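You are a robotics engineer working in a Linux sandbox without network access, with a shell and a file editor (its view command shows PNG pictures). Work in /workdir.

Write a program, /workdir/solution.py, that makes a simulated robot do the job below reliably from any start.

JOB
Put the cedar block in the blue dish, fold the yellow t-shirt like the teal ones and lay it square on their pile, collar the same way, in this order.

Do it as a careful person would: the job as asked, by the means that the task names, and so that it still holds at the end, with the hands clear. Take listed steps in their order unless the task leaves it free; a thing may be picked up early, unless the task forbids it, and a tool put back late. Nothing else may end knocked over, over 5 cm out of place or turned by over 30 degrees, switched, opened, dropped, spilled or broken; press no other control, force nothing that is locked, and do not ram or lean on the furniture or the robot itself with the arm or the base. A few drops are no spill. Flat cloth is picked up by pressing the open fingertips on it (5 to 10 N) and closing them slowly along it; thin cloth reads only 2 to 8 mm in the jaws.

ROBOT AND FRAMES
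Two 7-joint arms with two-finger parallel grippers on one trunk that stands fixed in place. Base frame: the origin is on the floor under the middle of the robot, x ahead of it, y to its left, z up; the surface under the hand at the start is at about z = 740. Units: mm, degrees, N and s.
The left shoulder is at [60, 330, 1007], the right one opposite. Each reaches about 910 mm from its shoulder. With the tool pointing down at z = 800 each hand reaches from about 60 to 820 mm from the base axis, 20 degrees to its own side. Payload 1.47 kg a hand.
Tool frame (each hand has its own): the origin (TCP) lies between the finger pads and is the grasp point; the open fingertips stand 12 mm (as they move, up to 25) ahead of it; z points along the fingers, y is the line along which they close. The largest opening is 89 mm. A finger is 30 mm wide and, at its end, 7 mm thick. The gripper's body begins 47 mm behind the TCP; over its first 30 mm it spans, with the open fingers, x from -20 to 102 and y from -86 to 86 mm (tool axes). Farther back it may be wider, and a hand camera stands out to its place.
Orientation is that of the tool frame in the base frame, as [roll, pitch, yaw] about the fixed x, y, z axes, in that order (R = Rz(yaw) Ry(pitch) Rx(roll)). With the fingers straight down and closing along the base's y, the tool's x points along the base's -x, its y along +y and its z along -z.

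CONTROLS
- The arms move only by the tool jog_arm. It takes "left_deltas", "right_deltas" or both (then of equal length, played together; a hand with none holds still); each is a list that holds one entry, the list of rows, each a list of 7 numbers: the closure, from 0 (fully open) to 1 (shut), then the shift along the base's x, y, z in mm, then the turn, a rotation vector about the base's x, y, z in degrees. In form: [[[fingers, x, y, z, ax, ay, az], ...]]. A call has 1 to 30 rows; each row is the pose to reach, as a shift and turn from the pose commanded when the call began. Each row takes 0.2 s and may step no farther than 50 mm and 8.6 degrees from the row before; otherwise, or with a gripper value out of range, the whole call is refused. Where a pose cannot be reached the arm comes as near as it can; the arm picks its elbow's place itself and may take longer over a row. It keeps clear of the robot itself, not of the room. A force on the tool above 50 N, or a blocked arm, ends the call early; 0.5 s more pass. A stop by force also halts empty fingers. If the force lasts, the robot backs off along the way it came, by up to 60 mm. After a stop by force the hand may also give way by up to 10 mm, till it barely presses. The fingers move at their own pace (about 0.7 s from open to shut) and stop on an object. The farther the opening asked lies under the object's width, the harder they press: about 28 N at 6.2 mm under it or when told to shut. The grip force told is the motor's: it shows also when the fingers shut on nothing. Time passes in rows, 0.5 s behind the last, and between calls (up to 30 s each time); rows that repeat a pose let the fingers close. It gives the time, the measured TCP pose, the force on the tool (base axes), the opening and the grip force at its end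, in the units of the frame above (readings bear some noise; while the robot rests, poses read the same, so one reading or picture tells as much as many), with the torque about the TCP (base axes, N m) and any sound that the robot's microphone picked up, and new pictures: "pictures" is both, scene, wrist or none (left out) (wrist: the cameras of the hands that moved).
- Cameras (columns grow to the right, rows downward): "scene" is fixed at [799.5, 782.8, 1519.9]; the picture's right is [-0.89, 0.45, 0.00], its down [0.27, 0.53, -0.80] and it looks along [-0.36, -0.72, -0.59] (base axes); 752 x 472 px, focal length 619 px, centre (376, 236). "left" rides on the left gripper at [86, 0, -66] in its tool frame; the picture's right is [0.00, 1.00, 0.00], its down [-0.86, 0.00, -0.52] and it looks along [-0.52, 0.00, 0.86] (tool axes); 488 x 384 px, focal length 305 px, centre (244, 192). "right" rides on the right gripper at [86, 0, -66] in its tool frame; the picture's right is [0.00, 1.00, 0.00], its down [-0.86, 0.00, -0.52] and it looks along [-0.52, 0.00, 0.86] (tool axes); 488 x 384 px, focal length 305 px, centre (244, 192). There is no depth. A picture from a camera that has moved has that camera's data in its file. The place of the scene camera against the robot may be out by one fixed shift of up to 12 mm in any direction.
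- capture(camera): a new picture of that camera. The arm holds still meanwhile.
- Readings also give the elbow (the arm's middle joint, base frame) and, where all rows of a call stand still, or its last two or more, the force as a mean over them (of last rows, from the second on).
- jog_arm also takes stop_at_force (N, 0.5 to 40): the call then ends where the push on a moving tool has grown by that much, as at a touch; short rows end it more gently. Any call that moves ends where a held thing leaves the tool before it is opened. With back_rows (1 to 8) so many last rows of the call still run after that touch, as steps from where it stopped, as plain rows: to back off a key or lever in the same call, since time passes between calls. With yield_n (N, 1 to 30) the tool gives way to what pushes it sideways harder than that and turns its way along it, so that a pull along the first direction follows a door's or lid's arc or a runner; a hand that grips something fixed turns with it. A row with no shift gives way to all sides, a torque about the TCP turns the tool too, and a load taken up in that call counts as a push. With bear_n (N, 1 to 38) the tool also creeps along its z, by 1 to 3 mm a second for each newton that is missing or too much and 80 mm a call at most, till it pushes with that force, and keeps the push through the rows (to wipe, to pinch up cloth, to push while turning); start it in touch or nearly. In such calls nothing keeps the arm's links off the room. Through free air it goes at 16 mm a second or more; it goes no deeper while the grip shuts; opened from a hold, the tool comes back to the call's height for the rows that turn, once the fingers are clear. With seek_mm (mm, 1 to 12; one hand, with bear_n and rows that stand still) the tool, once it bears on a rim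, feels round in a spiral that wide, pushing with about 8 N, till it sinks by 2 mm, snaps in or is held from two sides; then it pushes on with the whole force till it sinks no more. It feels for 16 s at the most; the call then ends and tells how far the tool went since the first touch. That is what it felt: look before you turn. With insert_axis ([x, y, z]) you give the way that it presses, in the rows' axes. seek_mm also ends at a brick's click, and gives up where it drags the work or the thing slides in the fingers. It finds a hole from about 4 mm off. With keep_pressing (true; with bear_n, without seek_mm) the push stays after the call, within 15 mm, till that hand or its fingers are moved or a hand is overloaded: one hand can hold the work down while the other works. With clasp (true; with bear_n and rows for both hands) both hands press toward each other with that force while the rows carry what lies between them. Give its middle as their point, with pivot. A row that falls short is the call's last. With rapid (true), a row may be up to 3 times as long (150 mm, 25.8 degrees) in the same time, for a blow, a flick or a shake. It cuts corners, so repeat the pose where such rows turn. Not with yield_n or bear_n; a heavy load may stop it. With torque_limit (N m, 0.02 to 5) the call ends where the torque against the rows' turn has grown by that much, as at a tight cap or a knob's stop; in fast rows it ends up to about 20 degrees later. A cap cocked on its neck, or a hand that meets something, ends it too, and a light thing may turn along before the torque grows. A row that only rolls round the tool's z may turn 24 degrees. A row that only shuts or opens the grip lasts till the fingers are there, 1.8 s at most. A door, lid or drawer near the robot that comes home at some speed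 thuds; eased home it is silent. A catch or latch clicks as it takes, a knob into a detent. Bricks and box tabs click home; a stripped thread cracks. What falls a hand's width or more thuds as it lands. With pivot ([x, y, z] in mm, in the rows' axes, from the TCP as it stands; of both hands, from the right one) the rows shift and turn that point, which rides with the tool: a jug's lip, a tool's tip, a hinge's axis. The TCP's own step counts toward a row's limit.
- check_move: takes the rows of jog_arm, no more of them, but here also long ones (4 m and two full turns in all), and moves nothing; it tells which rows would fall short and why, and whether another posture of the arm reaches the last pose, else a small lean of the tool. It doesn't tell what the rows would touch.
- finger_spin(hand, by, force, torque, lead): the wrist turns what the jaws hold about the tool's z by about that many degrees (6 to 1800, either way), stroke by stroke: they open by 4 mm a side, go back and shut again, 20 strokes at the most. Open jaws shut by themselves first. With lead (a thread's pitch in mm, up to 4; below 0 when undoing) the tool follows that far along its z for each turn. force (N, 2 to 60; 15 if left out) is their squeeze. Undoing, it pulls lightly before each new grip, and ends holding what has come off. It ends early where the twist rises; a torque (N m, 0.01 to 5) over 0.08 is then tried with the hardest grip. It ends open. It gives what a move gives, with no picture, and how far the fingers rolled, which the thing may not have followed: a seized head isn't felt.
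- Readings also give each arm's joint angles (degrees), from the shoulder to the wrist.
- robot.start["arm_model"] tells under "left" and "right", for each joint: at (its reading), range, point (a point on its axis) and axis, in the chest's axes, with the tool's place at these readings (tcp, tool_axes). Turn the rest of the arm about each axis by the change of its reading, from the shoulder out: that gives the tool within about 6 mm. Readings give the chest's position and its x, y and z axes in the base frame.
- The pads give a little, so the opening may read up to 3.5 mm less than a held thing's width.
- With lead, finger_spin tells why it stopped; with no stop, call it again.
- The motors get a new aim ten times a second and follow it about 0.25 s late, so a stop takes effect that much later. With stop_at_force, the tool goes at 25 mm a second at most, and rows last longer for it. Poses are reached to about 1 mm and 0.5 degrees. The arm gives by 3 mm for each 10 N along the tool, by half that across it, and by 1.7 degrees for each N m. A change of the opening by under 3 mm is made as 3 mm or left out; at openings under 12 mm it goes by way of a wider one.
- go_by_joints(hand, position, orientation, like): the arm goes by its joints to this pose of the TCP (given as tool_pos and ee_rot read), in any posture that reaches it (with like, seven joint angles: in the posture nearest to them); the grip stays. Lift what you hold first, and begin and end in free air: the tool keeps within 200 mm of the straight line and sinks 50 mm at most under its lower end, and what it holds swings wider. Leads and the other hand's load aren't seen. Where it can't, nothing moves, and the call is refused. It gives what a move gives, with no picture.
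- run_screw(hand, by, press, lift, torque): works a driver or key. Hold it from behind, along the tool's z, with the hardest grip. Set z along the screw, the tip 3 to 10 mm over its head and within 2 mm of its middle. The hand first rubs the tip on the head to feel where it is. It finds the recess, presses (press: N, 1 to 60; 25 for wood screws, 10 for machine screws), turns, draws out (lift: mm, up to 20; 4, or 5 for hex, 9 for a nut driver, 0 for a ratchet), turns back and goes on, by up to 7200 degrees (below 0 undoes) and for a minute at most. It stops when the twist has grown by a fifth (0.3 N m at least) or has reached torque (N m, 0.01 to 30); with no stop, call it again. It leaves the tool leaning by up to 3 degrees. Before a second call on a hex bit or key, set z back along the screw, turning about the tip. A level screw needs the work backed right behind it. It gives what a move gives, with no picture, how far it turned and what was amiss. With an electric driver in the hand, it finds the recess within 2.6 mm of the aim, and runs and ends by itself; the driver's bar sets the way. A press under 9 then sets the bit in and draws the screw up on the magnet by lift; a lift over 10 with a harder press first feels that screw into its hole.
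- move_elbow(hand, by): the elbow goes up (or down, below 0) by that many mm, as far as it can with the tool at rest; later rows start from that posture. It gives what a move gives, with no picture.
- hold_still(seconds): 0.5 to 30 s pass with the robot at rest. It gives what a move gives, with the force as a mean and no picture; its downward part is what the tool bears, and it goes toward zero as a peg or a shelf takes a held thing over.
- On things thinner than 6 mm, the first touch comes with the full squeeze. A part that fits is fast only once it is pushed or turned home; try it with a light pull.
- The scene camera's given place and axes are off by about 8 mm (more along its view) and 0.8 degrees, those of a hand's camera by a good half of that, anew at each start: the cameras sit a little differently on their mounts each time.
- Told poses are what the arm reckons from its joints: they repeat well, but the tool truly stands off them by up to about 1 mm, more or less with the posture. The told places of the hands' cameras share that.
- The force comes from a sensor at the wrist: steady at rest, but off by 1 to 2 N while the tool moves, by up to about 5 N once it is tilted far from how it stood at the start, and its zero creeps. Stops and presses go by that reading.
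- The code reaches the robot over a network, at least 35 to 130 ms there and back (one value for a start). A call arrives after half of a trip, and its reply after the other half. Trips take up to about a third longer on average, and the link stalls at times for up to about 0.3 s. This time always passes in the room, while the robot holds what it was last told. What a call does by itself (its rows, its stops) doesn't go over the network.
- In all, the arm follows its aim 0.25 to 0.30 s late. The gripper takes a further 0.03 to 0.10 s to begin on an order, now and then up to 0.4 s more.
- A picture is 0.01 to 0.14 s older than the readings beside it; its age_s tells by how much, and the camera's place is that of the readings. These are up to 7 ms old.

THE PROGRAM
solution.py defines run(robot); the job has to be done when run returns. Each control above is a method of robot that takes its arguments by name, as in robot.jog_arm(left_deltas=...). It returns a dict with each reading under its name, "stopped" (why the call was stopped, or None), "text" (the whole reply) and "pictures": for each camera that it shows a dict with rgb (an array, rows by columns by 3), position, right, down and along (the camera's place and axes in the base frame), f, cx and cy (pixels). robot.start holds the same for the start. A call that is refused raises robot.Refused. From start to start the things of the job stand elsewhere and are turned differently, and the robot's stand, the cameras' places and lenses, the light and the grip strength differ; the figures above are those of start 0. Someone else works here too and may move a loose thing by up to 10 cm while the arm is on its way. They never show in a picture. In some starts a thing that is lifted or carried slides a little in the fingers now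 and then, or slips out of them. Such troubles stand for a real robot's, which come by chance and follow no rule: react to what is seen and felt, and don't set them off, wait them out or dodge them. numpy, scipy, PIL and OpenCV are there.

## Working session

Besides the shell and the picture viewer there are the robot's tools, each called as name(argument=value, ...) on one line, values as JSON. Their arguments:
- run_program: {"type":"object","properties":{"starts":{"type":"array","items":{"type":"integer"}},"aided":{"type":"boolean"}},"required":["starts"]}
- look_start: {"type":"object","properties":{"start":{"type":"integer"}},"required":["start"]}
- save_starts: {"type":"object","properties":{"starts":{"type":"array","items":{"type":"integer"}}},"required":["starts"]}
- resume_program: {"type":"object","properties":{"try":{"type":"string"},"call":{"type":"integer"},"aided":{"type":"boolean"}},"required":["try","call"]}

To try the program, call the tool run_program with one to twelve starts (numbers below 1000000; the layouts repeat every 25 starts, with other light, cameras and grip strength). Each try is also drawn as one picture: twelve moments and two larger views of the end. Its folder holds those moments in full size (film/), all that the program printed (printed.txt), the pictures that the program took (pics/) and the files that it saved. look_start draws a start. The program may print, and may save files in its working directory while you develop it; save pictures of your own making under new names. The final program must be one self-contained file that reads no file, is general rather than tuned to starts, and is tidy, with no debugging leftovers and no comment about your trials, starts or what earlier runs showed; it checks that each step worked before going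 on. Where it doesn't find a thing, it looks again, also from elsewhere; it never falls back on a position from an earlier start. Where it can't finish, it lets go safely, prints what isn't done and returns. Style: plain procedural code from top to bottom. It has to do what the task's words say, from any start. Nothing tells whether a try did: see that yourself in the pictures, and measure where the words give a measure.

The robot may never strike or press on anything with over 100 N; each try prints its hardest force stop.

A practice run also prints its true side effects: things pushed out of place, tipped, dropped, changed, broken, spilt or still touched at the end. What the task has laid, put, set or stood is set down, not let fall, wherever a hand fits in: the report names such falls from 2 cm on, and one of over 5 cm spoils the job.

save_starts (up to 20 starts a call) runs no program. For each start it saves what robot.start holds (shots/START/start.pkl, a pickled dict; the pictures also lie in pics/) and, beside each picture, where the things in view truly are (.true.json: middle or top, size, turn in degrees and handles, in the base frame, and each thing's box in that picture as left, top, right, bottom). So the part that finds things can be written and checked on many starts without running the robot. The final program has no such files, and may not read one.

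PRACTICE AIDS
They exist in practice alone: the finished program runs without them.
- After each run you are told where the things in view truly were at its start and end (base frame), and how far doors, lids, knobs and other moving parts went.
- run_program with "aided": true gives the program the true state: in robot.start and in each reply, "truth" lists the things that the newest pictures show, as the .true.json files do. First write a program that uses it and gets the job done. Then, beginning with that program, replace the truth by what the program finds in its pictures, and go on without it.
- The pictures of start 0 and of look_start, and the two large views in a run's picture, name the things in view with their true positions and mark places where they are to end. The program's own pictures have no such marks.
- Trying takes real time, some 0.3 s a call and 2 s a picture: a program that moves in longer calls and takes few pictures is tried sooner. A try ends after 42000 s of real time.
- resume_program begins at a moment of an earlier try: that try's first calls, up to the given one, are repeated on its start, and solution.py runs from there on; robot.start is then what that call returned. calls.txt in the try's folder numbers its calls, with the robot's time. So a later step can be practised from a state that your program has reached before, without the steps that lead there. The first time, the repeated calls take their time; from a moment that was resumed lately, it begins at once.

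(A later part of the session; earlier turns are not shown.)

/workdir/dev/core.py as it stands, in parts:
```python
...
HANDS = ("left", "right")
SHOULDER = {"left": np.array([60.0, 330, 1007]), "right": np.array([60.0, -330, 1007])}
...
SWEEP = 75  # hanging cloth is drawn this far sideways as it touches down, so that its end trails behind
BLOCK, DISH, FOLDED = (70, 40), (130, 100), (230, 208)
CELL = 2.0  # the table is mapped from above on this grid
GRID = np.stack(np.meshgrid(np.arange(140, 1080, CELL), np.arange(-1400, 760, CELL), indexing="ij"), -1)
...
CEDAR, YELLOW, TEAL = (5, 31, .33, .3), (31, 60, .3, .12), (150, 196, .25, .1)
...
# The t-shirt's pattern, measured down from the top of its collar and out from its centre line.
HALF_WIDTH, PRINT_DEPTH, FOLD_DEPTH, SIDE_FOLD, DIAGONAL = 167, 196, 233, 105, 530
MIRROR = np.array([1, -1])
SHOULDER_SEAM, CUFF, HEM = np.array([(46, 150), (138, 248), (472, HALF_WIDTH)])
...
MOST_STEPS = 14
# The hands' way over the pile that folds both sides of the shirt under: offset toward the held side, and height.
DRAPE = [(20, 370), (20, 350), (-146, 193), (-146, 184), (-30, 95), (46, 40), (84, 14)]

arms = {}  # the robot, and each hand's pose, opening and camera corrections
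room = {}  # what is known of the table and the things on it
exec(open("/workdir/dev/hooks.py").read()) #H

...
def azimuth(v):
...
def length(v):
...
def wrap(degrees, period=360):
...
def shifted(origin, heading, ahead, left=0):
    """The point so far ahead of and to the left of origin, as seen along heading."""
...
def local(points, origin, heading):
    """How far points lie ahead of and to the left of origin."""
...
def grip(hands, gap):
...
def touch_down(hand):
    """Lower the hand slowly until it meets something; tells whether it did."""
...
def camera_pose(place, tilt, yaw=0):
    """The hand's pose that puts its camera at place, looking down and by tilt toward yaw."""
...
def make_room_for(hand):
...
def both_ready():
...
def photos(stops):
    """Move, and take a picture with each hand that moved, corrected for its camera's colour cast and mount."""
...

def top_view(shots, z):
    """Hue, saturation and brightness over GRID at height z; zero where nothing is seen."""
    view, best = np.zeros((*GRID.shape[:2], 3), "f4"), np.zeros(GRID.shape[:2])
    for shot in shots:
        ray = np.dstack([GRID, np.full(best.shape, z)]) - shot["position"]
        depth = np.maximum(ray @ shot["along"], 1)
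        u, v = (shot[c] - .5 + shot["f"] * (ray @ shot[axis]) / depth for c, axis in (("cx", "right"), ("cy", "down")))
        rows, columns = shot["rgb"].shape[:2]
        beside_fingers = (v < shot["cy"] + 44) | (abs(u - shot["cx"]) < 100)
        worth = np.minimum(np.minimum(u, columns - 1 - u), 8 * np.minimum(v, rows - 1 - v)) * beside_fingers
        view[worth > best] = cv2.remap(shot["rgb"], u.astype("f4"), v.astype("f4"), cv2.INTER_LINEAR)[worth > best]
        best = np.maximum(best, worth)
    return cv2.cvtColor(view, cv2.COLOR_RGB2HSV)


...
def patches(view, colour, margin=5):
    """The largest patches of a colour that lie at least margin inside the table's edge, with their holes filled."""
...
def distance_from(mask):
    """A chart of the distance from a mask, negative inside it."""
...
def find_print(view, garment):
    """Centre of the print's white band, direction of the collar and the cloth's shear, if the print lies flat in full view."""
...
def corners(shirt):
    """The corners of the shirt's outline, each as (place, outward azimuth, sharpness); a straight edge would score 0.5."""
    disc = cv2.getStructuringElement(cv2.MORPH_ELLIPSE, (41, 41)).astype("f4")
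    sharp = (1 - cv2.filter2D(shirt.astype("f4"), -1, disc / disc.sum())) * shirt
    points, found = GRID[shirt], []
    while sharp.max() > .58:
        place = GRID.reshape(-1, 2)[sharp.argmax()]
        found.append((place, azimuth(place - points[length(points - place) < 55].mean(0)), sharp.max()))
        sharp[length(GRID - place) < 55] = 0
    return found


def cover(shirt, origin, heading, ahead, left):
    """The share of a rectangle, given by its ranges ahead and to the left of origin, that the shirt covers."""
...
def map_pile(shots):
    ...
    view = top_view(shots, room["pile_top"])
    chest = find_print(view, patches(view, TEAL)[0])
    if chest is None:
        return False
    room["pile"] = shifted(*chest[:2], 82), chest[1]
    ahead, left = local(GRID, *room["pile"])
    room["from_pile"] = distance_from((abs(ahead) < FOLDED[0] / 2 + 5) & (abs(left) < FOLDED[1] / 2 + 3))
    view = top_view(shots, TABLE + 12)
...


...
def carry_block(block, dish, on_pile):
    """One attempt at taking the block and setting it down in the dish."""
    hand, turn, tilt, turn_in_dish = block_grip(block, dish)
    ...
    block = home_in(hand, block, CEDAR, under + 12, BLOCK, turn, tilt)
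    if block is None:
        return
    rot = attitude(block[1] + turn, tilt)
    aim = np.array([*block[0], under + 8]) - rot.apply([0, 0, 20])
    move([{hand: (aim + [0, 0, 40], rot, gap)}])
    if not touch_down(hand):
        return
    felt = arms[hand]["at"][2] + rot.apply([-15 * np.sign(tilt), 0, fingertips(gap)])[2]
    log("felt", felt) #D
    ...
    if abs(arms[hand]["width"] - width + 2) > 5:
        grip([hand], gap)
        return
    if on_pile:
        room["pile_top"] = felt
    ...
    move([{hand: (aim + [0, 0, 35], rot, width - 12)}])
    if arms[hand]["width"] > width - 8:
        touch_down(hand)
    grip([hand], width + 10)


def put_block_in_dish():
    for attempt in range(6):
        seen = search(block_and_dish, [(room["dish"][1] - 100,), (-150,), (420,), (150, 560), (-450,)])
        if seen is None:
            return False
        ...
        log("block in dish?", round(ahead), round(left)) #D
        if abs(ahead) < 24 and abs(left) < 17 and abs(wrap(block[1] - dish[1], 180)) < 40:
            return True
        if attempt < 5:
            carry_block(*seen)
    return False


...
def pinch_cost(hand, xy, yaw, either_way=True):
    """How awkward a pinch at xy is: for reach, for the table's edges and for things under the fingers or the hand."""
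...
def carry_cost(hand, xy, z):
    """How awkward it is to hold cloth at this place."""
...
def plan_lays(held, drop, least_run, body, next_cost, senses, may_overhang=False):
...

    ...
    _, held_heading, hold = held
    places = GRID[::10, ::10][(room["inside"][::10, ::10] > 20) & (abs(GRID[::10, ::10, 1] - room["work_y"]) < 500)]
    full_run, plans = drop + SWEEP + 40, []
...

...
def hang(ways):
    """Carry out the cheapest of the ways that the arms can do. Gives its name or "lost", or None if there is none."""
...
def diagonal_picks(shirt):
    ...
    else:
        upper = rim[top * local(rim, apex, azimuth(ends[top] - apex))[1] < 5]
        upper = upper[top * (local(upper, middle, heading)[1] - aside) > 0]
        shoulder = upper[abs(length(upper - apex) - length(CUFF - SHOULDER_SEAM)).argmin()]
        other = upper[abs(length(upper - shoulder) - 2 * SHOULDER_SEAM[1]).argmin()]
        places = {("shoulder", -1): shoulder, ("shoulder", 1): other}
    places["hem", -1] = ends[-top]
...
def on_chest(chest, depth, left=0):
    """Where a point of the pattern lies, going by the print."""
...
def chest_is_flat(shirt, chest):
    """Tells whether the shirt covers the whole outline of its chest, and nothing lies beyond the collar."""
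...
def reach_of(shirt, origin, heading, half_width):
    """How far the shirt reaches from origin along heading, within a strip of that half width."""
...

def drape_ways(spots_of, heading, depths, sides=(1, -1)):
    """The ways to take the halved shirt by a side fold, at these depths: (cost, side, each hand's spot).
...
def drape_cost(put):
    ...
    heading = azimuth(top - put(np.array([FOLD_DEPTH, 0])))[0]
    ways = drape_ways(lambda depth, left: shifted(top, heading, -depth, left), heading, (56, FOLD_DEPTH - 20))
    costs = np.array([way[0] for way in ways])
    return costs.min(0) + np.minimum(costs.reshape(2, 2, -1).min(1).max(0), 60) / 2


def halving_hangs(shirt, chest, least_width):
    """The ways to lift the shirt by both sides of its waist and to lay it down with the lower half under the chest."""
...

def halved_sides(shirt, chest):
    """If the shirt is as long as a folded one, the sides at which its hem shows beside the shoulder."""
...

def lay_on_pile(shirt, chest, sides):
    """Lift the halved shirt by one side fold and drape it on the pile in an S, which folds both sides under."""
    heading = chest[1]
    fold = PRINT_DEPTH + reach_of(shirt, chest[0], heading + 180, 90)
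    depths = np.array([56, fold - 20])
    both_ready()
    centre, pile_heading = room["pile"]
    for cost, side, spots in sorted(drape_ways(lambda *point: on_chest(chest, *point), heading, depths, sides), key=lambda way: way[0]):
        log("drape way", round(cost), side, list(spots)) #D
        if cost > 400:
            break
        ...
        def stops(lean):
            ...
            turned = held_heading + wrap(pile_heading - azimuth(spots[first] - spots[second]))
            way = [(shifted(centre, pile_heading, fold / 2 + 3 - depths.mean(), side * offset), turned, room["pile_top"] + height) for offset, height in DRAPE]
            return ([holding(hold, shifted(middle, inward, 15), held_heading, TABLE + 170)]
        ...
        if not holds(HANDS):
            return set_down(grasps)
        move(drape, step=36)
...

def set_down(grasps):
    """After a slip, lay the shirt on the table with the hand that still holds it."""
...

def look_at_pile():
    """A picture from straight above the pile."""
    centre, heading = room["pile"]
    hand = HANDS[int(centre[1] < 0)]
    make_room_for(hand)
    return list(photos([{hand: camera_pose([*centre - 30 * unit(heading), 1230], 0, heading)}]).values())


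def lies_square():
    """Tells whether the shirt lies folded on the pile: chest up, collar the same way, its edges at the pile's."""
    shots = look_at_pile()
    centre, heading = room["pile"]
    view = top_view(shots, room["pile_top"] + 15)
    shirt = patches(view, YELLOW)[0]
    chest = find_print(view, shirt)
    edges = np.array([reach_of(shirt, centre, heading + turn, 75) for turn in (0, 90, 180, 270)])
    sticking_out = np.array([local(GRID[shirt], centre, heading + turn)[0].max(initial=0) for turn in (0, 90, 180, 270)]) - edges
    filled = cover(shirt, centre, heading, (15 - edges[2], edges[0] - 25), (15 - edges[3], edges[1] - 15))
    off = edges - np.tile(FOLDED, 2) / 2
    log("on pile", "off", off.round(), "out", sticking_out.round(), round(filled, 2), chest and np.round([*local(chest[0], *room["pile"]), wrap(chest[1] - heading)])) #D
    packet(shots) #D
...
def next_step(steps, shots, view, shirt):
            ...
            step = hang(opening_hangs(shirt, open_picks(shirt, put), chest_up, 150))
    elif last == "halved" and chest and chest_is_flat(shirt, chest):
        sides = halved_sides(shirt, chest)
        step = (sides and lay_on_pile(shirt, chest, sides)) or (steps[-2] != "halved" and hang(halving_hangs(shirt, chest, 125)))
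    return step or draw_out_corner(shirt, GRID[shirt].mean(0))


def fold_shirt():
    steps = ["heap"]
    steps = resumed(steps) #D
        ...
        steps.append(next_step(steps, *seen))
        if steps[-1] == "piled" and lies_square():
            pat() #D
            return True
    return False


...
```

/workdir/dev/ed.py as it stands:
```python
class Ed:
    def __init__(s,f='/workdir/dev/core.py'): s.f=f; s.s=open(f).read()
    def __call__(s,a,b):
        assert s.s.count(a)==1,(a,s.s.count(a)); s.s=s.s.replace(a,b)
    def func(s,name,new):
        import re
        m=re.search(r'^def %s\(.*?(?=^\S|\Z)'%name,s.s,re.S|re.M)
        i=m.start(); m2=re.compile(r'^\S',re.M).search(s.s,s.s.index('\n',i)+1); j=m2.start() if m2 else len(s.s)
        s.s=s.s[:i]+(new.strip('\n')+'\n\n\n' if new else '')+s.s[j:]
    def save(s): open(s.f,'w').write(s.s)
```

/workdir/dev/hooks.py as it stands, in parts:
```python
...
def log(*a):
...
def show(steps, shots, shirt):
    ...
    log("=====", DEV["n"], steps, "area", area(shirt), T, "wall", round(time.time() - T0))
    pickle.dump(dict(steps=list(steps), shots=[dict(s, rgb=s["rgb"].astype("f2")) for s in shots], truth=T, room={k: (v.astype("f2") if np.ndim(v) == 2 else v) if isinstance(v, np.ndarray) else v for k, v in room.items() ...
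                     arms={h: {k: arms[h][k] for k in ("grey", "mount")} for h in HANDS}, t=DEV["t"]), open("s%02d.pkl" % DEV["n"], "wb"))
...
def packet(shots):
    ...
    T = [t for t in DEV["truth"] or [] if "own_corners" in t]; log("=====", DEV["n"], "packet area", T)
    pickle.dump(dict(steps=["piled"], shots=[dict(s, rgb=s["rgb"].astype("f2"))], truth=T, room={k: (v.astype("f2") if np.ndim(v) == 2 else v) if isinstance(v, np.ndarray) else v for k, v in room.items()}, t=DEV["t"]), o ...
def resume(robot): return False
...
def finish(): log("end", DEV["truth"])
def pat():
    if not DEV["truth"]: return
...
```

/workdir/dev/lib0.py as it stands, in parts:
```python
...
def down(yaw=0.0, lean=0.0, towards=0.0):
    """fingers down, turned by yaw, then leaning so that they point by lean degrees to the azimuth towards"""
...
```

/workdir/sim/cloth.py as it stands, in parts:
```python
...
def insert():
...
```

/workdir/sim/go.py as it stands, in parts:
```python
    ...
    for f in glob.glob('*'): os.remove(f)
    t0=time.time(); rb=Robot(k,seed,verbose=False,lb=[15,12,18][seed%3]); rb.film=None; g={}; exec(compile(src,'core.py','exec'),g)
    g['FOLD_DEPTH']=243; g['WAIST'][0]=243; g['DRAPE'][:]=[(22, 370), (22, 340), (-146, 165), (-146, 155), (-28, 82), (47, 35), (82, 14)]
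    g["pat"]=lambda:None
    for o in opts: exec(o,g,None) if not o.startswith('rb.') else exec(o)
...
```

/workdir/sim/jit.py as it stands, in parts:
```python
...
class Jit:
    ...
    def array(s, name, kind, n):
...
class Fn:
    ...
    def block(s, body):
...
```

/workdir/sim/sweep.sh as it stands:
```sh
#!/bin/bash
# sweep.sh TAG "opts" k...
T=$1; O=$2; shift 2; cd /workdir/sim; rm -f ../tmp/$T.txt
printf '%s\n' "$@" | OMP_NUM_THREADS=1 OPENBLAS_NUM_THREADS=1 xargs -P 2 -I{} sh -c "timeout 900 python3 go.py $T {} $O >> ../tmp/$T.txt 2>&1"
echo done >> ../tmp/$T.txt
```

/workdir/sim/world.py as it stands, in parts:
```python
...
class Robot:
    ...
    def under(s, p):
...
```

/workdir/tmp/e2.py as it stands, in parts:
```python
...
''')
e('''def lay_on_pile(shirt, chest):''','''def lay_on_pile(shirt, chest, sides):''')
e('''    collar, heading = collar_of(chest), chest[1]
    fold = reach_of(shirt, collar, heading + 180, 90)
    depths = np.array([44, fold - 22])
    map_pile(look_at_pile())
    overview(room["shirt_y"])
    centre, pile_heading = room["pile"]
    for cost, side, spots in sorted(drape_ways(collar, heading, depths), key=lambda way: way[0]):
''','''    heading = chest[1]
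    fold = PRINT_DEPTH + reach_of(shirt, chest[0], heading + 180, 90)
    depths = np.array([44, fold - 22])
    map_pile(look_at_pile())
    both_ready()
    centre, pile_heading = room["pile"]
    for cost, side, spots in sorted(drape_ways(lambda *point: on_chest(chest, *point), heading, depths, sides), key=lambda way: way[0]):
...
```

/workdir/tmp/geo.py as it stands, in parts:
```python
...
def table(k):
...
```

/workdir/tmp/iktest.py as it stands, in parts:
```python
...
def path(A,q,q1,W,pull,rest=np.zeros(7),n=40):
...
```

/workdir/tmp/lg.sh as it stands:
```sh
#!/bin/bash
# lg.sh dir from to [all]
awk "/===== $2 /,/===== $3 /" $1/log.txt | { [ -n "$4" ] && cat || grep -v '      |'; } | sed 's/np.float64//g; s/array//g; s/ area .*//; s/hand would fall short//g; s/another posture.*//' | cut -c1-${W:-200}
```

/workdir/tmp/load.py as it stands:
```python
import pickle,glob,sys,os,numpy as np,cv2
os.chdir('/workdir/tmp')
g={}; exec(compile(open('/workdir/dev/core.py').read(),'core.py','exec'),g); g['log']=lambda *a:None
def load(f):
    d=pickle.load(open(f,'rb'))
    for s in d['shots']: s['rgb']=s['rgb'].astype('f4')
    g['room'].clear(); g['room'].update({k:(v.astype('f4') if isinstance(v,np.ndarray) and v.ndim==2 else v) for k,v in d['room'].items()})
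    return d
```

```bash
cd /workdir; W=170 tmp/lg.sh runs/014_start17 6 8 | grep -v "^.\{6\}check" | head -50; echo; W=170 tmp/lg.sh runs/014_start17 11 13 | grep -v "^.\{6\}check" | head -30; echo;  W=170 tmp/lg.sh runs/014_start1 2 8 | grep -v "^.\{6\}check" | head -50
```

```text
199.8 ===== 6 ['heap', 'strand', 'strand', 'diagonal', 'shoulders', 'halved']
199.8 print [ 474. -364.] -2.4 sun 52 5 band [ 22. 114.] 2104 1256
199.8 chest [1. 1. 1.]
199.8 halved 238.69 {1: (0.0), -1: (1.0)}
204.0 drape way 1435 -1 ['right', 'left']
204.0 waist [ 440. -363.] {1: 170, -1: 170}
205.9 halved cost 67 drop 239 [([233, 150]), ([ 233, -150])] ((53.28456875545427), ([ 440., -360.]), 0, 1, (283.0))
205.9 pinch {'left': (([ 446., -213.]), -95, (0.)), 'right': (([ 433., -512.]), -91, (0.))}
222.1 plan 53.28 [ 440. -360.] 0 1 283.0
235.8 print [632. -91.] -2.2 sun 53 3 band [ 24. 114.] 2236 1464
235.8 pile (([714.03540205, -93.77570356]), (-2.21375716243665))
235.8 ===== 7 ['heap', 'strand', 'strand', 'diagonal', 'shoulders', 'halved', 'halved']
235.8 print [ 462. -360.] 1.8 sun 53 4 band [ 21. 112.] 2092 1244
235.8 chest [1. 1. 1.]
235.8 halved 238.19 {1: (0.37777777777777777), -1: (1.0)}
240.3 drape way 1347 -1 ['right', 'left']
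244.8 pinch {'right': (([ 534., -564.]), -96, (0.))}
260.8 plan 0.5 [460. -40.] -70 1 645.0
277.2 print [632. -86.] -4.2 sun 52 -3 band [ 23. 115.] 1960 1592
277.2 pile (([713.35113797, -92.41198277]), (-4.161625781822067))
277.2 ===== 8 ['heap', 'strand', 'strand', 'diagonal', 'shoulders', 'halved', 'halved', 'strand']

370.9 ===== 11 ['heap', 'strand', 'strand', 'diagonal', 'shoulders', 'halved', 'halved', 'strand', 'diagonal', 'shoulders', 'halved']
370.9 print [ 645. -283.] -120.9 sun 53 -3 band [ 23. 116.] 2160 1324
370.9 chest [1. 1. 1.]
370.9 halved 244.19 {1: (1.0), -1: (0.3022222222222222)}
375.8 drape way 2115 1 ['right', 'left']
375.8 waist [ 661. -257.] {1: 170, -1: 170}
377.9 halved cost 68 drop 239 [([ 233, -150]), ([233, 150])] ((67.31745630688684), ([ 660., -260.]), 60, -1, (283.0))
377.9 pinch {'left': (([ 532., -180.]), -32, (0.)), 'right': (([ 790., -334.]), -30, (6.))}
388.4 plan 67.32 [ 660. -260.] 60 -1 283.0
402.2 print [632. -88.] -2.1 sun 53 1 band [ 23. 112.] 2172 1444
402.2 pile (([714.10580425, -91.25266685]), (-2.0518427276243756))
402.2 ===== 12 ['heap', 'strand', 'strand', 'diagonal', 'shoulders', 'halved', 'halved', 'strand', 'diagonal', 'shoulders', 'halved', 'halved']
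402.2 print [ 653. -268.] -122.0 sun 52 -2 band [ 22. 117.] 2164 1300
402.2 chest [1. 1. 1.]
402.2 halved 239.54 {1: (1.0), -1: (0.7333333333333333)}
407.2 drape way 70 -1 ['right', 'left']
407.2 pinch {'right': (([ 484., -328.]), -110, (0.)), 'left': (([ 576., -194.]), -110, 24)}
436.9 print [639. -77.] -0.5 sun 52 -5 band [ 22. 110.] 1960 1188
436.9 on pile off [-1.  2.  8. -6.] out [8. 3. 7. 1.] 1.0 [-76.  12.   2.]
436.9 ===== 13 packet

 81.4 ===== 2 ['heap', 'strand']
 81.4 strand (([ 796., -678.]), (-4.71978790137578), np.float32(0.7548337)) (([ 604., -346.]), (104.1461829876053), np.float32(0.7107502)) 383.52
 86.3 pinch {'right': (([ 609., -367.]), -74, (0.))}
 93.0 plan 5.24 [ 760. -660.] -60 -1 606.67
108.7 print [471.  12.] -2.1 sun 54 3 band [ 25. 116.] 2328 1508
108.7 pile (([553.30830982,   8.82699196]), (-2.116706763595971))
108.7 ===== 3 ['heap', 'strand', 'strand']
108.7 strand (([ 782., -690.]), (-37.883531432552395), np.float32(0.64191806)) (([ 570., -294.]), (77.87633860245901), np.float32(0.69528234)) 449.18
113.6 diagonal cost 19 drop 320 [([453., 153.]), ([  65., -136.])] ((8.03352919614953), ([ 660., -340.]), 40, -1, (390.0))
113.6 diagonal cost 20 drop 320 [([453., 153.]), ([  65., -136.])] ((9.408640089519837), ([ 680., -360.]), 30, -1, (390.0))
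113.6 diagonal cost 20 drop 320 [([453., 153.]), ([  65., -136.])] ((9.56611879830392), ([ 620., -300.]), 50, -1, (345.0))
113.6 diagonal cost 22 drop 320 [([453., 153.]), ([  65., -136.])] ((11.506256675379671), ([ 680., -380.]), 20, -1, (345.0))
113.6 pinch {'left': (([ 565., -316.]), -57, (30.)), 'right': (([ 765., -676.]), -56, (24.))}
124.9 plan 11.51 [ 680. -380.] 20 -1 345.0
131.8 taut 410 527 528 False
141.7 print [471.  12.] -2.2 sun 54 2 band [ 25. 116.] 2380 1520
141.7 pile (([553.02088727,   8.82286491]), (-2.157051931581691))
141.7 ===== 4 ['heap', 'strand', 'strand', 'diagonal']
147.3 pinch {'right': (([ 601., -182.]), 90, (0.))}
153.1 plan 5.24 [ 760. -660.] -60 -1 606.67
168.8 print [471.  12.] -2.1 sun 54 2 band [ 25. 116.] 2372 1524
168.8 pile (([553.01724676,   8.78081872]), (-2.103699413383879))
168.8 ===== 5 ['heap', 'strand', 'strand', 'diagonal', 'strand']
168.8 strand (([ 782., -644.]), (8.81052726485852), np.float32(0.64191806)) (([ 524., -330.]), (145.18113805841156), np.float32(0.69064194)) 406.4
174.3 pinch {'right': (([ 542., -343.]), -36, (0.))}
179.9 plan 5.24 [ 760. -660.] -60 -1 606.67
197.0 print [471.  12.] -2.1 sun 54 3 band [ 25. 116.] 2308 1508
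197.0 pile (([553.19714084,   8.56960481]), (-2.082523273926199))
197.0 ===== 6 ['heap', 'strand', 'strand', 'diagonal', 'strand', 'strand']
197.0 strand (([ 720., -710.]), (-117.65213444716197), np.float32(0.587007)) (([ 664., -340.]), (77.94976328324404), np.float32(0.70843005)) 374.21
201.3 pinch {'right': (([ 659., -362.]), 72, (0.))}
207.1 plan 5.24 [ 760. -660.] -60 -1 606.67
222.8 print [471.  12.] -2.2 sun 54 3 band [ 25. 116.] 2372 1524
222.8 pile (([553.01995601,   8.50087304]), (-2.1791721899164713))
222.8 ===== 7 ['heap', 'strand', 'strand', 'diagonal', 'strand', 'strand', 'strand']
222.8 strand (([ 784., -666.]), (6.720794380621892), np.float32(0.808198)) (([ 562., -224.]), (108.02322171768142), np.float32(0.72157776)) 494.62
227.6 diagonal cost 12 drop 320 [([453., 153.]), ([  65., -136.])] ((8.034170460722223), ([ 660., -340.]), 40, -1, (390.0))
227.6 diagonal cost 13 drop 320 [([453., 153.]), ([  65., -136.])] ((9.408653705502234), ([ 680., -360.]), 30, -1, (390.0))
227.6 diagonal cost 13 drop 320 [([453., 153.]), ([  65., -136.])] ((9.569510211655112), ([ 620., -300.]), 50, -1, (345.0))
227.6 diagonal cost 15 drop 320 [([453., 153.]), ([  65., -136.])] ((11.534812535226795), ([ 680., -380.]), 20, -1, (345.0))
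227.6 pinch {'left': (([ 569., -245.]), -63, (16.)), 'right': (([ 762., -669.]), -61, (22.))}
238.6 plan 11.53 [ 680. -380.] 20 -1 345.0
244.4 taut 465 528 528 False
255.4 print [471.  12.] -2.2 sun 54 3 band [ 25. 116.] 2368 1516
255.4 pile (([552.9841857 ,   8.55986349]), (-2.187081763289825))
255.4 ===== 8 ['heap', 'strand', 'strand', 'diagonal', 'strand', 'strand', 'strand', 'diagonal']
```

```bash
cd /workdir; cat > tmp/st.py <<'EOF'
exec(open('/workdir/tmp/load.py').read())
globals().update({k:v for k,v in g.items() if not k.startswith('__')})
import time
ims=[]
for r,n in (('014_start1',11),('014_start20',7),('013_start0',9)):
    d2=load(f'/workdir/runs/{r}/s{n+1:02d}.pkl'); d=load(f'/workdir/runs/{r}/s{n:02d}.pkl'); c,h=room['pile']
    o=sorted(d2['shots'],key=lambda s:abs(s['position'][1]-c[1])); print([s['position'].round() for s in d['shots']+o],d['truth'][0]['top_z'])
    shots=[d['shots'][0],o[0]]; t=time.time(); zs=room['pile_top']+np.arange(-10,90,3); M=[]
    for z in zs:
        a,b=(np.log(top_view([s],z)[...,2]+.05) for s in shots); a,b=(v-ndi.gaussian_filter(v,2.5) for v in (a,b)); M.append(ndi.gaussian_filter(a*b,5)/np.sqrt(1e-9+ndi.gaussian_filter(a*a,5)*ndi.gaussian_filter(b*b,5)))
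    M=np.array(M); H=zs[M.argmax(0)]-room['pile_top']; print(time.time()-t); i=((c-GRID[0,0])/2).astype(int); cr=lambda A:cv2.resize(A[i[0]-80:i[0]+80,i[1]-80:i[1]+80][::-1,::-1],None,fx=2,fy=2,interpolation=0)
    ims.append(np.hstack([cr(np.clip(cv2.cvtColor(top_view([s],810),cv2.COLOR_HSV2BGR)*190,0,255).astype('u1')) for s in shots]+[cv2.applyColorMap(cr(np.clip(H*3.2,0,255).astype('u1')),cv2.COLORMAP_JET),cv2.cvtColor(cr(np.clip(M.max(0)*255,0,255).astype('u1')),cv2.COLOR_GRAY2BGR)]))
cv2.imwrite('a.png',np.vstack(ims))
EOF
python3 tmp/st.py
```

```text
[array([ 524.,   10., 1231.]), array([ 481.,    7., 1400.]), array([ 484., -398., 1401.])] 838.0
7.557304620742798
[array([ 598.,   75., 1230.]), array([ 432.,   73., 1400.]), array([ 431., -334., 1401.])] 815.0
7.520643949508667
[array([ 582.,    6., 1230.]), array([ 483.,   13., 1401.]), array([ 482., -396., 1401.])] 838.0
7.149980783462524
```

View /workdir/tmp/a.png

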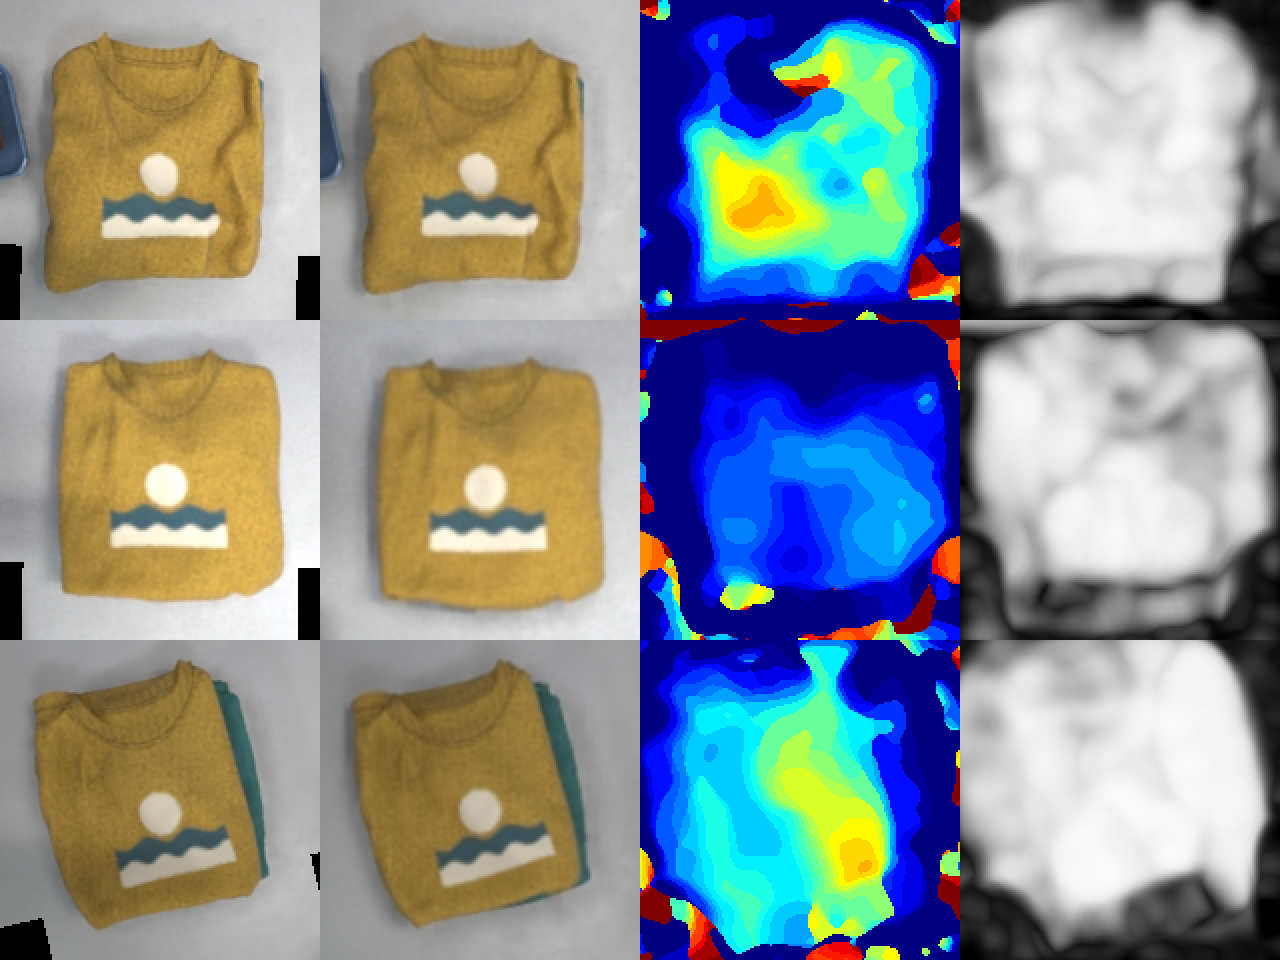

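```bash
cd /workdir; awk '$1>26 && $1<52' runs/013_start11/log.txt | sed 's/ q\[[^]]*\]//g' | cut -c1-250; grep -n "thud\|left the\|slip" runs/0*/log.txt runs/0*/calls.txt | cut -c1-250 | head; grep "=====" runs/013_start23/log.txt | tail -1 | cut -c1-250
```

```text
 30.1       | l [606, 85, 801] w65.9 f[0, 0, 1] r [568, -566, 1040] w88.8 f[0, 0, 0] stopped in row 18 (left hand): the force on the tool changed by as much as was asked; the commanded pose now lies on the row's line, as far along as the tool got W62
 30.1 felt 783.15
 30.9       | l [606, 85, 809] w65.9 f[0, 0, 0] r [568, -566, 1040] w88.8 f[0, -1, 0]  W65
 32.4       | l [605, 85, 809] w40.0 f[0, 0, 1] r [568, -566, 1040] w88.8 f[0, -1, 0]  W68
 33.2       | l [605, 85, 853] w32.4 f[0, 0, 0] r [568, -566, 1040] w88.8 f[0, 0, 0]  W71
 33.9       | l [605, 87, 854] w28.1 f[0, 0, 0] r [568, -566, 1040] w88.8 f[0, -1, 0] stopped in row 1 (left hand): the held thing left the tool; the commanded pose is now the measured one W73
 36.8       | l [502, 478, 928] w28.1 f[0, 0, 0] r [568, -566, 1040] w88.8 f[0, -1, 0]  W78
 36.8 box 200 [519. 385.] 174 129 104
 38.1       | l [502, 387, 928] w28.1 f[0, 0, 0] r [568, -566, 1040] w88.8 f[0, -1, 0]  W82
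 38.1 box 200 [520. 387.] 174 133 103
 39.5       | l [520, 387, 803] w28.1 f[0, 0, 0] r [568, -566, 1040] w88.8 f[0, -1, 0]  W84
 40.7       | l [520, 388, 803] w50.0 f[0, 0, 0] r [568, -566, 1040] w88.8 f[0, -1, 0]  W86
 44.7       | l [479, 286, 1296] w88.8 f[0, 0, 0] r [479, -201, 1296] w88.8 f[0, -1, -1]  W93
 44.7 box 5 [606.  86.] 108 73 39
 44.7 box 200 [518. 386.] 174 131 101
 44.7 block in dish? -120 290
 44.7 block grip left 180 0 180
 47.5       | l [479, 286, 1296] w88.8 f[0, 0, 0] r [568, -567, 1040] w88.8 f[0, -1, 0]  W98
 49.1       | l [568, 93, 1040] w88.8 f[0, 0, 0] r [568, -567, 1041] w88.8 f[0, 0, 0]  W101
 51.1       | l [600, 102, 970] w65.9 f[0, 0, 0] r [568, -566, 1041] w88.8 f[0, -1, 0]  W106
 51.1 box 5 [455. 364.] 90 172 50
 51.1 box 5 [608.  86.] 108 73 40
runs/006_start20/log.txt:15:[laid] t=30.3 real=549 r [571.5, -588.0, 814.4] [-179.8, -0.4, 20.4] F [-0.1, -0.2, 0.0] w 0.0 J [-23.2, 29.9, -4.2, 102.6, 3.4, 47.5, -49.5] stopped in row 3 (right hand): the held thing left the tool; the commanded pose 
runs/013_start11/log.txt:26: 33.9       | l [605, 87, 854] w28.1 f[0, 0, 0] q[4, 33, 25, 93, -16, 57, -37] r [568, -566, 1040] w88.8 f[0, -1, 0] q[-19, 8, -6, 98, 1, 64, 0] stopped in row 1 (left hand): the held thing left the tool; the commanded pos
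runs/013_start23/log.txt:250:362.4       | l [559, -159, 994] w4.4 f[0, 0, 0] q[17, 36, 36, 76, -16, 54, 1] r [701, -354, 998] w0.0 f[-1, 0, -1] q[-9, 17, 4, 99, 18, 43, 32] stopped in row 7 (right hand): the held thing left the tool; the commanded p
430.1 ===== 13 ['heap', 'strand', 'strand', 'diagonal', 'shoulders', 'shoulders', 'strand', 'diagonal', 'strand', 'diagonal', 'lost', 'strand', 'diagonal'] area 113260.0 [{'name': 'yellow t-shirt', 'centre': [638.0, -423.0, 746.0], 'corners': [[396.0
```

```bash
cd /workdir; cat > tmp/e1.py <<'EOF'
import sys; sys.path.insert(0,'dev')
from ed import Ed
e=Ed()
e('BLOCK, DISH, FOLDED = (70, 40), (130, 100), (230, 208)','BLOCK, DISH, FOLDED = (70, 40), (130, 100), (236, 210)')
e('DRAPE = [(20, 370), (20, 350), (-146, 193), (-146, 184), (-30, 95), (46, 40), (84, 14)]','DRAPE = [(25, 370), (25, 350), (-141, 193), (-141, 183), (-25, 95), (51, 40), (89, 14)]')
e('room["pile"] = shifted(*chest[:2], 82), chest[1]','room["pile"] = shifted(*chest[:2], 85), chest[1]')
e('(abs(ahead) < FOLDED[0] / 2 + 5) & (abs(left) < FOLDED[1] / 2 + 3)','(abs(ahead) < FOLDED[0] / 2 + 2) & (abs(left) < FOLDED[1] / 2 + 2)')
e('fold / 2 + 3 - depths.mean()','fold / 2 - np.mean(depths)')
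e('''def top_view(shots, z):
    """Hue, saturation and brightness over GRID at height z; zero where nothing is seen."""
    view, best = np.zeros((*GRID.shape[:2], 3), "f4"), np.zeros(GRID.shape[:2])
    for shot in shots:
        ray = np.dstack([GRID, np.full(best.shape, z)]) - shot["position"]''','''def top_view(shots, z, grid=GRID):
    """Hue, saturation and brightness over the grid at height z; zero where nothing is seen."""
    view, best = np.zeros((*grid.shape[:2], 3), "f4"), np.zeros(grid.shape[:2])
    for shot in shots:
        ray = np.dstack([grid, np.full(best.shape, z)]) - shot["position"]''')
e('while sharp.max() > .58:','while not found or sharp.max() > .58:')
e('(room["inside"][::10, ::10] > 20)','(room["inside"][::10, ::10] > 26)')
e('''        upper = rim[top * local(rim, apex, azimuth(ends[top] - apex))[1] < 5]
        upper = upper[top * (local(upper, middle, heading)[1] - aside) > 0]
        shoulder = upper[abs(length(upper - apex) - length(CUFF - SHOULDER_SEAM)).argmin()]
        other = upper[abs(length(upper - shoulder) - 2 * SHOULDER_SEAM[1]).argmin()]
''','''        elsewhere = 1000 * ((top * local(rim, apex, azimuth(ends[top] - apex))[1] > 5) | (top * (along - aside) < 0))
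        shoulder = rim[(abs(length(rim - apex) - length(CUFF - SHOULDER_SEAM)) + elsewhere).argmin()]
        other = rim[(abs(length(rim - shoulder) - 2 * SHOULDER_SEAM[1]) + elsewhere).argmin()]
''')
# block
e('''    """One attempt at taking the block and setting it down in the dish."""''','''    """One attempt at taking the block to the dish; tells whether it was set down there."""''')
e('''    if block is None:
        return
''','''    if block is None:
        return False
''')
e('''    if not touch_down(hand):
        return
''','''    if not touch_down(hand):
        return False
''')
e('''        grip([hand], gap)
        return
''','''        grip([hand], gap)
        return False
''')
e('''    if arms[hand]["width"] > width - 8:
        touch_down(hand)
    grip([hand], width + 10)
''','''    set_down = arms[hand]["width"] > width - 8 and touch_down(hand) and dish is not None
    grip([hand], width + 10)
    return set_down
''')
e('''def put_block_in_dish():
    for attempt in range(6):''','''def put_block_in_dish():
    """Tells whether the block has come to lie in the dish. One that slips in is taken again and set down."""
    set_down = True
    for attempt in range(7):''')
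e('''        if abs(ahead) < 24 and abs(left) < 17 and abs(wrap(block[1] - dish[1], 180)) < 40:
            return True
        if attempt < 5:
            carry_block(*seen)
''','''        if abs(ahead) < 24 and abs(left) < 19 and abs(wrap(block[1] - dish[1], 180)) < 40 and (set_down or attempt > 3):
            return True
        if attempt < 6:
            set_down = carry_block(*seen)
''')
e('def set_down(grasps):','def lay_aside(grasps):')
e('return set_down(grasps)','return lay_aside(grasps)')
e.func('drape_ways','''def drape_ways(spots_of, heading, side, depths):
    """The ways to take the halved shirt by the fold of one side, at these depths: (cost, side, depths, each hand's spot).

    spots_of puts a point of the pattern on the table. The first hand takes the collar end.
    """
    centre, pile_heading = room["pile"]
    ways = []
    for order, square in ((HANDS, -90), (HANDS[::-1], 90)):
        spots = {h: spots_of(depth, side * SIDE_FOLD) for h, depth in zip(order, depths)}
        cost = (wrap(heading + square) / 55) ** 4 + ((pile_heading + square) / 70) ** 4 + depths[0] - COLLAR_PINCH
        for hand, depth in zip(order, depths):
            cost = cost + pinch_cost(hand, spots[hand], heading, False) + sum(
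                carry_cost(hand, shifted(centre, pile_heading, FOLD_DEPTH / 2 - depth, side * offset), room["pile_top"] + height)
                for offset, height in DRAPE) / 3
        ways.append((cost, side, depths, spots))
    return ways
''')
e('''    ways = drape_ways(lambda depth, left: shifted(top, heading, -depth, left), heading, (56, FOLD_DEPTH - 20))
    costs = np.array([way[0] for way in ways])
    return costs.min(0) + np.minimum(costs.reshape(2, 2, -1).min(1).max(0), 60) / 2
''','''    costs = np.min([[way[0] for way in drape_ways(lambda depth, left: shifted(top, heading, -depth, left), heading, side,
                                                  (COLLAR_PINCH, FOLD_DEPTH - 20))] for side in (1, -1)], axis=1)
    return costs.min(0) + np.minimum(costs.max(0), 60) / 2
''')
e('HALF_WIDTH, PRINT_DEPTH, FOLD_DEPTH, SIDE_FOLD, DIAGONAL = 167, 196, 233, 105, 530','HALF_WIDTH, PRINT_DEPTH, FOLD_DEPTH, SIDE_FOLD, COLLAR_PINCH, DIAGONAL = 167, 196, 233, 105, 56, 530')
e.func('halved_sides','''def hem_shows(shirt, chest, side):
    """Tells whether the hem of the halved shirt shows beside the shoulder."""
    return cover(shirt, on_chest(chest, 0), chest[1], (-42, -34), sorted((side * 140, side * 155))) > .7
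''')
e('''def lay_on_pile(shirt, chest, sides):
    """Lift the halved shirt by one side fold and drape it on the pile in an S, which folds both sides under."""
    heading = chest[1]
    fold = PRINT_DEPTH + reach_of(shirt, chest[0], heading + 180, 90)
    depths = np.array([56, fold - 20])
    both_ready()
    centre, pile_heading = room["pile"]
    for cost, side, spots in sorted(drape_ways(lambda *point: on_chest(chest, *point), heading, depths, sides), key=lambda way: way[0]):
        log("drape way", round(cost), side, list(spots)) #D
''','''def lay_on_pile(shirt, chest):
    """Lift the halved shirt by one side fold and drape it on the pile in an S, which folds both sides under.

    Where the hem doesn't show, the pinch lies farther from the shoulder, so as to catch the lower half too.
    """
    heading = chest[1]
    fold = PRINT_DEPTH + reach_of(shirt, chest[0], heading + 180, 90)
    ways = [way for side in (1, -1) for way in drape_ways(lambda *point: on_chest(chest, *point), heading, side,
                                                          (COLLAR_PINCH + 18 * (not hem_shows(shirt, chest, side)), fold - 20))]
    both_ready()
    centre, pile_heading = room["pile"]
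    for cost, side, depths, spots in sorted(ways, key=lambda way: way[0]):
        log("drape way", round(cost), side, list(spots), np.round(depths)) #D
''')
e('''    elif last == "halved" and chest and chest_is_flat(shirt, chest):
        sides = halved_sides(shirt, chest)
        step = (sides and lay_on_pile(shirt, chest, sides)) or (steps[-2] != "halved" and hang(halving_hangs(shirt, chest, 125)))
''','''    elif last == "halved" and chest and chest_is_flat(shirt, chest):
        size = sum(reach_of(shirt, chest[0], chest[1] + turn, 90) for turn in (0, 180))
        log("halved", size, [hem_shows(shirt, chest, side) for side in (1, -1)]) #D
        if abs(size - FOLDED[0]) < 15 and (steps[-2] == "halved" or any(hem_shows(shirt, chest, side) for side in (1, -1))):
            step = lay_on_pile(shirt, chest)
        if not step and steps[-3] != "halved":
            step = hang(halving_hangs(shirt, chest, 125))
''')
e.func('look_at_pile','''def look_at_pile():
    """Two pictures from above the pile: one from straight over it, and one from beside."""
    centre, heading = room["pile"]
    hand = HANDS[int(centre[1] < 0)]
    make_room_for(hand)
    return [photos([{hand: camera_pose([*shifted(centre, heading, ahead, left), 1230], 0, heading)}])[hand]
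            for ahead, left in ((-30, 0), (-90, 150 * np.sign(SHOULDER[hand][1])))]


def thickness(shots):
    """How high the shirt stands on the pile, from the heights at which its weave matches in two pictures."""
    grid = shifted(*room["pile"], *np.meshgrid(np.arange(-105, 95, 1.5), np.arange(-90, 90, 1.5)))
    heights, matches = np.arange(0, 90, 2), []
    for height in heights:
        charts = [np.log(top_view([shot], room["pile_top"] + height, grid)[..., 2] + .05) for shot in shots]
        a, b = (chart - ndi.gaussian_filter(chart, 3) for chart in charts)
        both, first, second = (ndi.gaussian_filter(product, 7) for product in (a * b, a * a, b * b))
        matches.append(both / np.sqrt(first * second + 1e-12))
    return np.percentile(heights[np.argmax(matches, axis=0)], 97)
''')
e.func('lies_square','''def flaw_on_pile():
    """How far the shirt is from lying neatly on the pile, as the largest share of any tolerance that it uses up."""
    shots = look_at_pile()
    centre, heading = room["pile"]
    view = top_view(shots[:1], room["pile_top"] + 15)
    shirt = patches(view, YELLOW)[0]
    chest = find_print(view, shirt)
    if chest is None:
        packet(shots) #D
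        return np.inf
    edges = np.array([reach_of(shirt, centre, heading + turn, 75) for turn in (0, 90, 180, 270)])
    off = edges - np.tile(FOLDED, 2) / 2
    farthest = np.array([local(GRID[shirt], centre, heading + turn)[0].max() for turn in (0, 90, 180, 270)])
    flaws = {
        "turned": abs(wrap(chest[1] - heading)) / 12,
        "collar off the middle": abs(local(on_chest(chest, PRINT_DEPTH / 2), centre, heading)[1] - (off[1] - off[3]) / 2) / 22,
        "edges": abs(off).max() / 22,
        "size": abs(off[:2] + off[2:]).max() / 19,
        "sticking out": ((farthest - edges) / [20, 15, 15, 15]).max(),
        "gaps": (1 - cover(shirt, centre, heading, (15 - edges[2], edges[0] - 25), (15 - edges[3], edges[1] - 15))) / .03,
        "pile uncovered": distance_from(shirt)[patches(view, TEAL)[0]].max(initial=0) / 32,
        "lumpy": thickness(shots) / 58,
    }
    log("on pile", "off", off.round(), "out", (farthest - edges).round(), np.round([*local(chest[0], *room["pile"]), wrap(chest[1] - heading)]), {k[:4]: round(float(v), 2) for k, v in flaws.items()}) #D
    packet(shots) #D
    return max(flaws.values())
''')
e('''        if steps[-1] == "piled" and lies_square():
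            pat() #D
            return True
    return False
''','''        if steps[-1] == "piled":
            flaw = flaw_on_pile()
            if flaw < min(.78 + .05 * steps.count("piled"), 1) or len(steps) > MOST_STEPS - 5:
                return flaw < 1
    return False
''')
e.save()
h=open('dev/hooks.py').read(); h=h[:h.index('def pat():')]; h=h.replace('shots=[dict(s, rgb=s["rgb"].astype("f2"))], truth=T','shots=[dict(s, rgb=s["rgb"].astype("f2")) for s in shots], truth=T'); open('dev/hooks.py','w').write(h)
EOF
python3 tmp/e1.py; grep -n "depths" dev/core.py | head -20; sed -i 's/    g\["pat"\]=lambda:None/    g["thickness"]=(lambda f: lambda s: min(f(s),40))(g["thickness"])/' sim/go.py; cat tmp/sum.py
```

```text
952:    depths, alongs = np.meshgrid(np.arange(-100, room["laid"], 5.), np.arange(-400, 400, 5.), indexing="ij")
953:    window = shifted(middle, heading, sense * depths, alongs)
1038:def drape_ways(spots_of, heading, side, depths):
1039:    """The ways to take the halved shirt by the fold of one side, at these depths: (cost, side, depths, each hand's spot).
1046:        spots = {h: spots_of(depth, side * SIDE_FOLD) for h, depth in zip(order, depths)}
1047:        cost = (wrap(heading + square) / 55) ** 4 + ((pile_heading + square) / 70) ** 4 + depths[0] - COLLAR_PINCH
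1048:        for hand, depth in zip(order, depths):
1052:        ways.append((cost, side, depths, spots))
1094:    for cost, side, depths, spots in sorted(ways, key=lambda way: way[0]):
1095:        log("drape way", round(cost), side, list(spots), np.round(depths)) #D
1105:            way = [(shifted(centre, pile_heading, fold / 2 - np.mean(depths), side * offset), turned, room["pile_top"] + height) for offset, height in DRAPE]
import sys,glob,re,ast,os
tot=[]
for d in sorted(glob.glob('/workdir/tmp/%s/*_*'%sys.argv[1])+glob.glob('/workdir/runs/%s_*'%sys.argv[1]),key=lambda d:[int(x) for x in re.findall(r'\d+',d.split('/')[-1])]):
    L=open(d+'/log.txt').read().splitlines(); st=[l for l in L if '=====' in l and "['" in l]
    if not st: continue
    steps=ast.literal_eval(re.search(r"\['.*?'\]",st[-1]).group(0)); ok=[l for l in L if 'on pile' in l]
    print(d.split('/')[-1].ljust(5),len(steps),' '.join(dict(heap='',strand='s',diagonal='D',side='S',flat='H',hem='H',shoulders='T',halved='F',piled='P',lost='x')[s] for s in steps),'|',[o[14:] for o in ok], sorted({l.split('!! ')[1].split(':')[0] for l in L if '!!' in l}))
```

```bash
cd /workdir; sed -i 's/if not step and steps\[-3\] != "halved":/if not step and steps[-2] != "halved":/' dev/core.py; sed -i 's/lb=\[15,12,18\]\[seed%3\]/lb=[22,25,18][seed%3]/' sim/go.py; timeout 570 sim/sweep.sh a1 "MOST_STEPS=11" 2:2 20:2 12:0 4:1 22:0 5:1; python3 tmp/sum.py a1 | cut -c1-420; grep -A12 Traceback tmp/a1.txt
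```

```text
2_2   5  s D T F | ["off [-14.   3.   5.   2.] out [ 5.  1. 10.  2.] [-81. -10.  -1.] {'turn': 0.08, 'coll': 0.53, 'edge': 0.64, 'size': 0.46, 'stic': 0.64, 'gaps': 0.0, 'pile': 0.73, 'lump': 0.69}"] []
4_1   11  s D T T s D T T T T | [] []
5_1   11  s D S F P s s D H s | ["off [-12.   4.  -2.   7.] out [ 4.  3.  6. 18.] [-76. -18.   1.] {'turn': 0.12, 'coll': 0.46, 'edge': 0.52, 'size': 0.73, 'stic': 1.21, 'gaps': 0.0, 'pile': 0.32, 'lump': 0.69}"] []
12_0  11  s s D T s s D T s D | [] []
20_2  5  s D T F | ["off [-12.   3.   2.   7.] out [ 8.  8. 11.  3.] [-77. -15.   0.] {'turn': 0.04, 'coll': 0.4, 'edge': 0.54, 'size': 0.54, 'stic': 0.76, 'gaps': 0.0, 'pile': 0.73, 'lump': 0.69}"] ['hands close']
22_0  11  s s D S F F s D T S | [] []
```

```bash
cd /workdir; python3 tmp/grid.py tmp/a.png 0.8 6 'v[01]*.png' tmp/a1/4_1 tmp/a1/12_0; W=150 tmp/lg.sh tmp/a1/4_1 4 6 | head -60
```

```text
141.1 ===== 4 ['heap', 'strand', 'diagonal', 'shoulders']
141.1 fit 0.73 [ 65. 136.] [  65. -136.] 0
141.1 pick shoulder 1 [ 346. -451.] [ 312. -448.] True
141.1 pick shoulder -1 [ 628. -553.] [ 646. -598.] True
141.1 pick cuff 1 [ 272. -367.] [ 294. -500.] True
141.1 pick cuff -1 [ 738. -536.] [ 678. -512.] True
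141.1 pick hem 1 [456. -97.] [ 446. -144.] False
141.1 pick hem -1 [ 770. -210.] [ 758. -250.] False
147.7 check 3 every row is in reach
147.7 shoulders cost 127 drop 407 [([ 65., 136.]), ([  65., -136.])] ((84.19284397626882), ([ 480., -540.]), 70, 1, (407.22145856547127))
147.7 check 10 every row is in reach
147.7 pinch {'left': (([ 335., -456.]), -51, (42.)), 'right': (([ 636., -576.]), -23, (0.))}
153.8 plan 84.19 [ 480. -540.] 70 1 407.22
159.1 taut 318 350 350 False
169.0 ===== 5 ['heap', 'strand', 'diagonal', 'shoulders', 'shoulders']
169.0 fit 0.75 [321. 145.] [ 453. -153.] 0
169.0 pick shoulder 1 [ 303. -211.] [ 398. -226.] True
169.0 pick shoulder -1 [ 603. -190.] [ 588. -216.] False
169.0 pick cuff 1 [ 212. -309.] [ 286. -482.] True
169.0 pick cuff -1 [ 707. -275.] [ 732. -282.] True
169.0 pick hem 1 [ 416. -360.] [ 286. -482.] False
169.0 pick hem -1 [ 657. -592.] [ 674. -610.] True
175.6 pinch {'right': (([ 655., -600.]), -29, (0.))}
181.0 plan 0.04 [ 380. -240.] -80 1 645.0
200.9 print [ 507. -285.] 32.6 sun 51 0 band [ 25. 118.] 2960 1564
200.9 pile (([ 579.02088297, -239.65734102]), (32.61825907792323))
200.9 ===== 6 ['heap', 'strand', 'diagonal', 'shoulders', 'shoulders', 'strand']
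```

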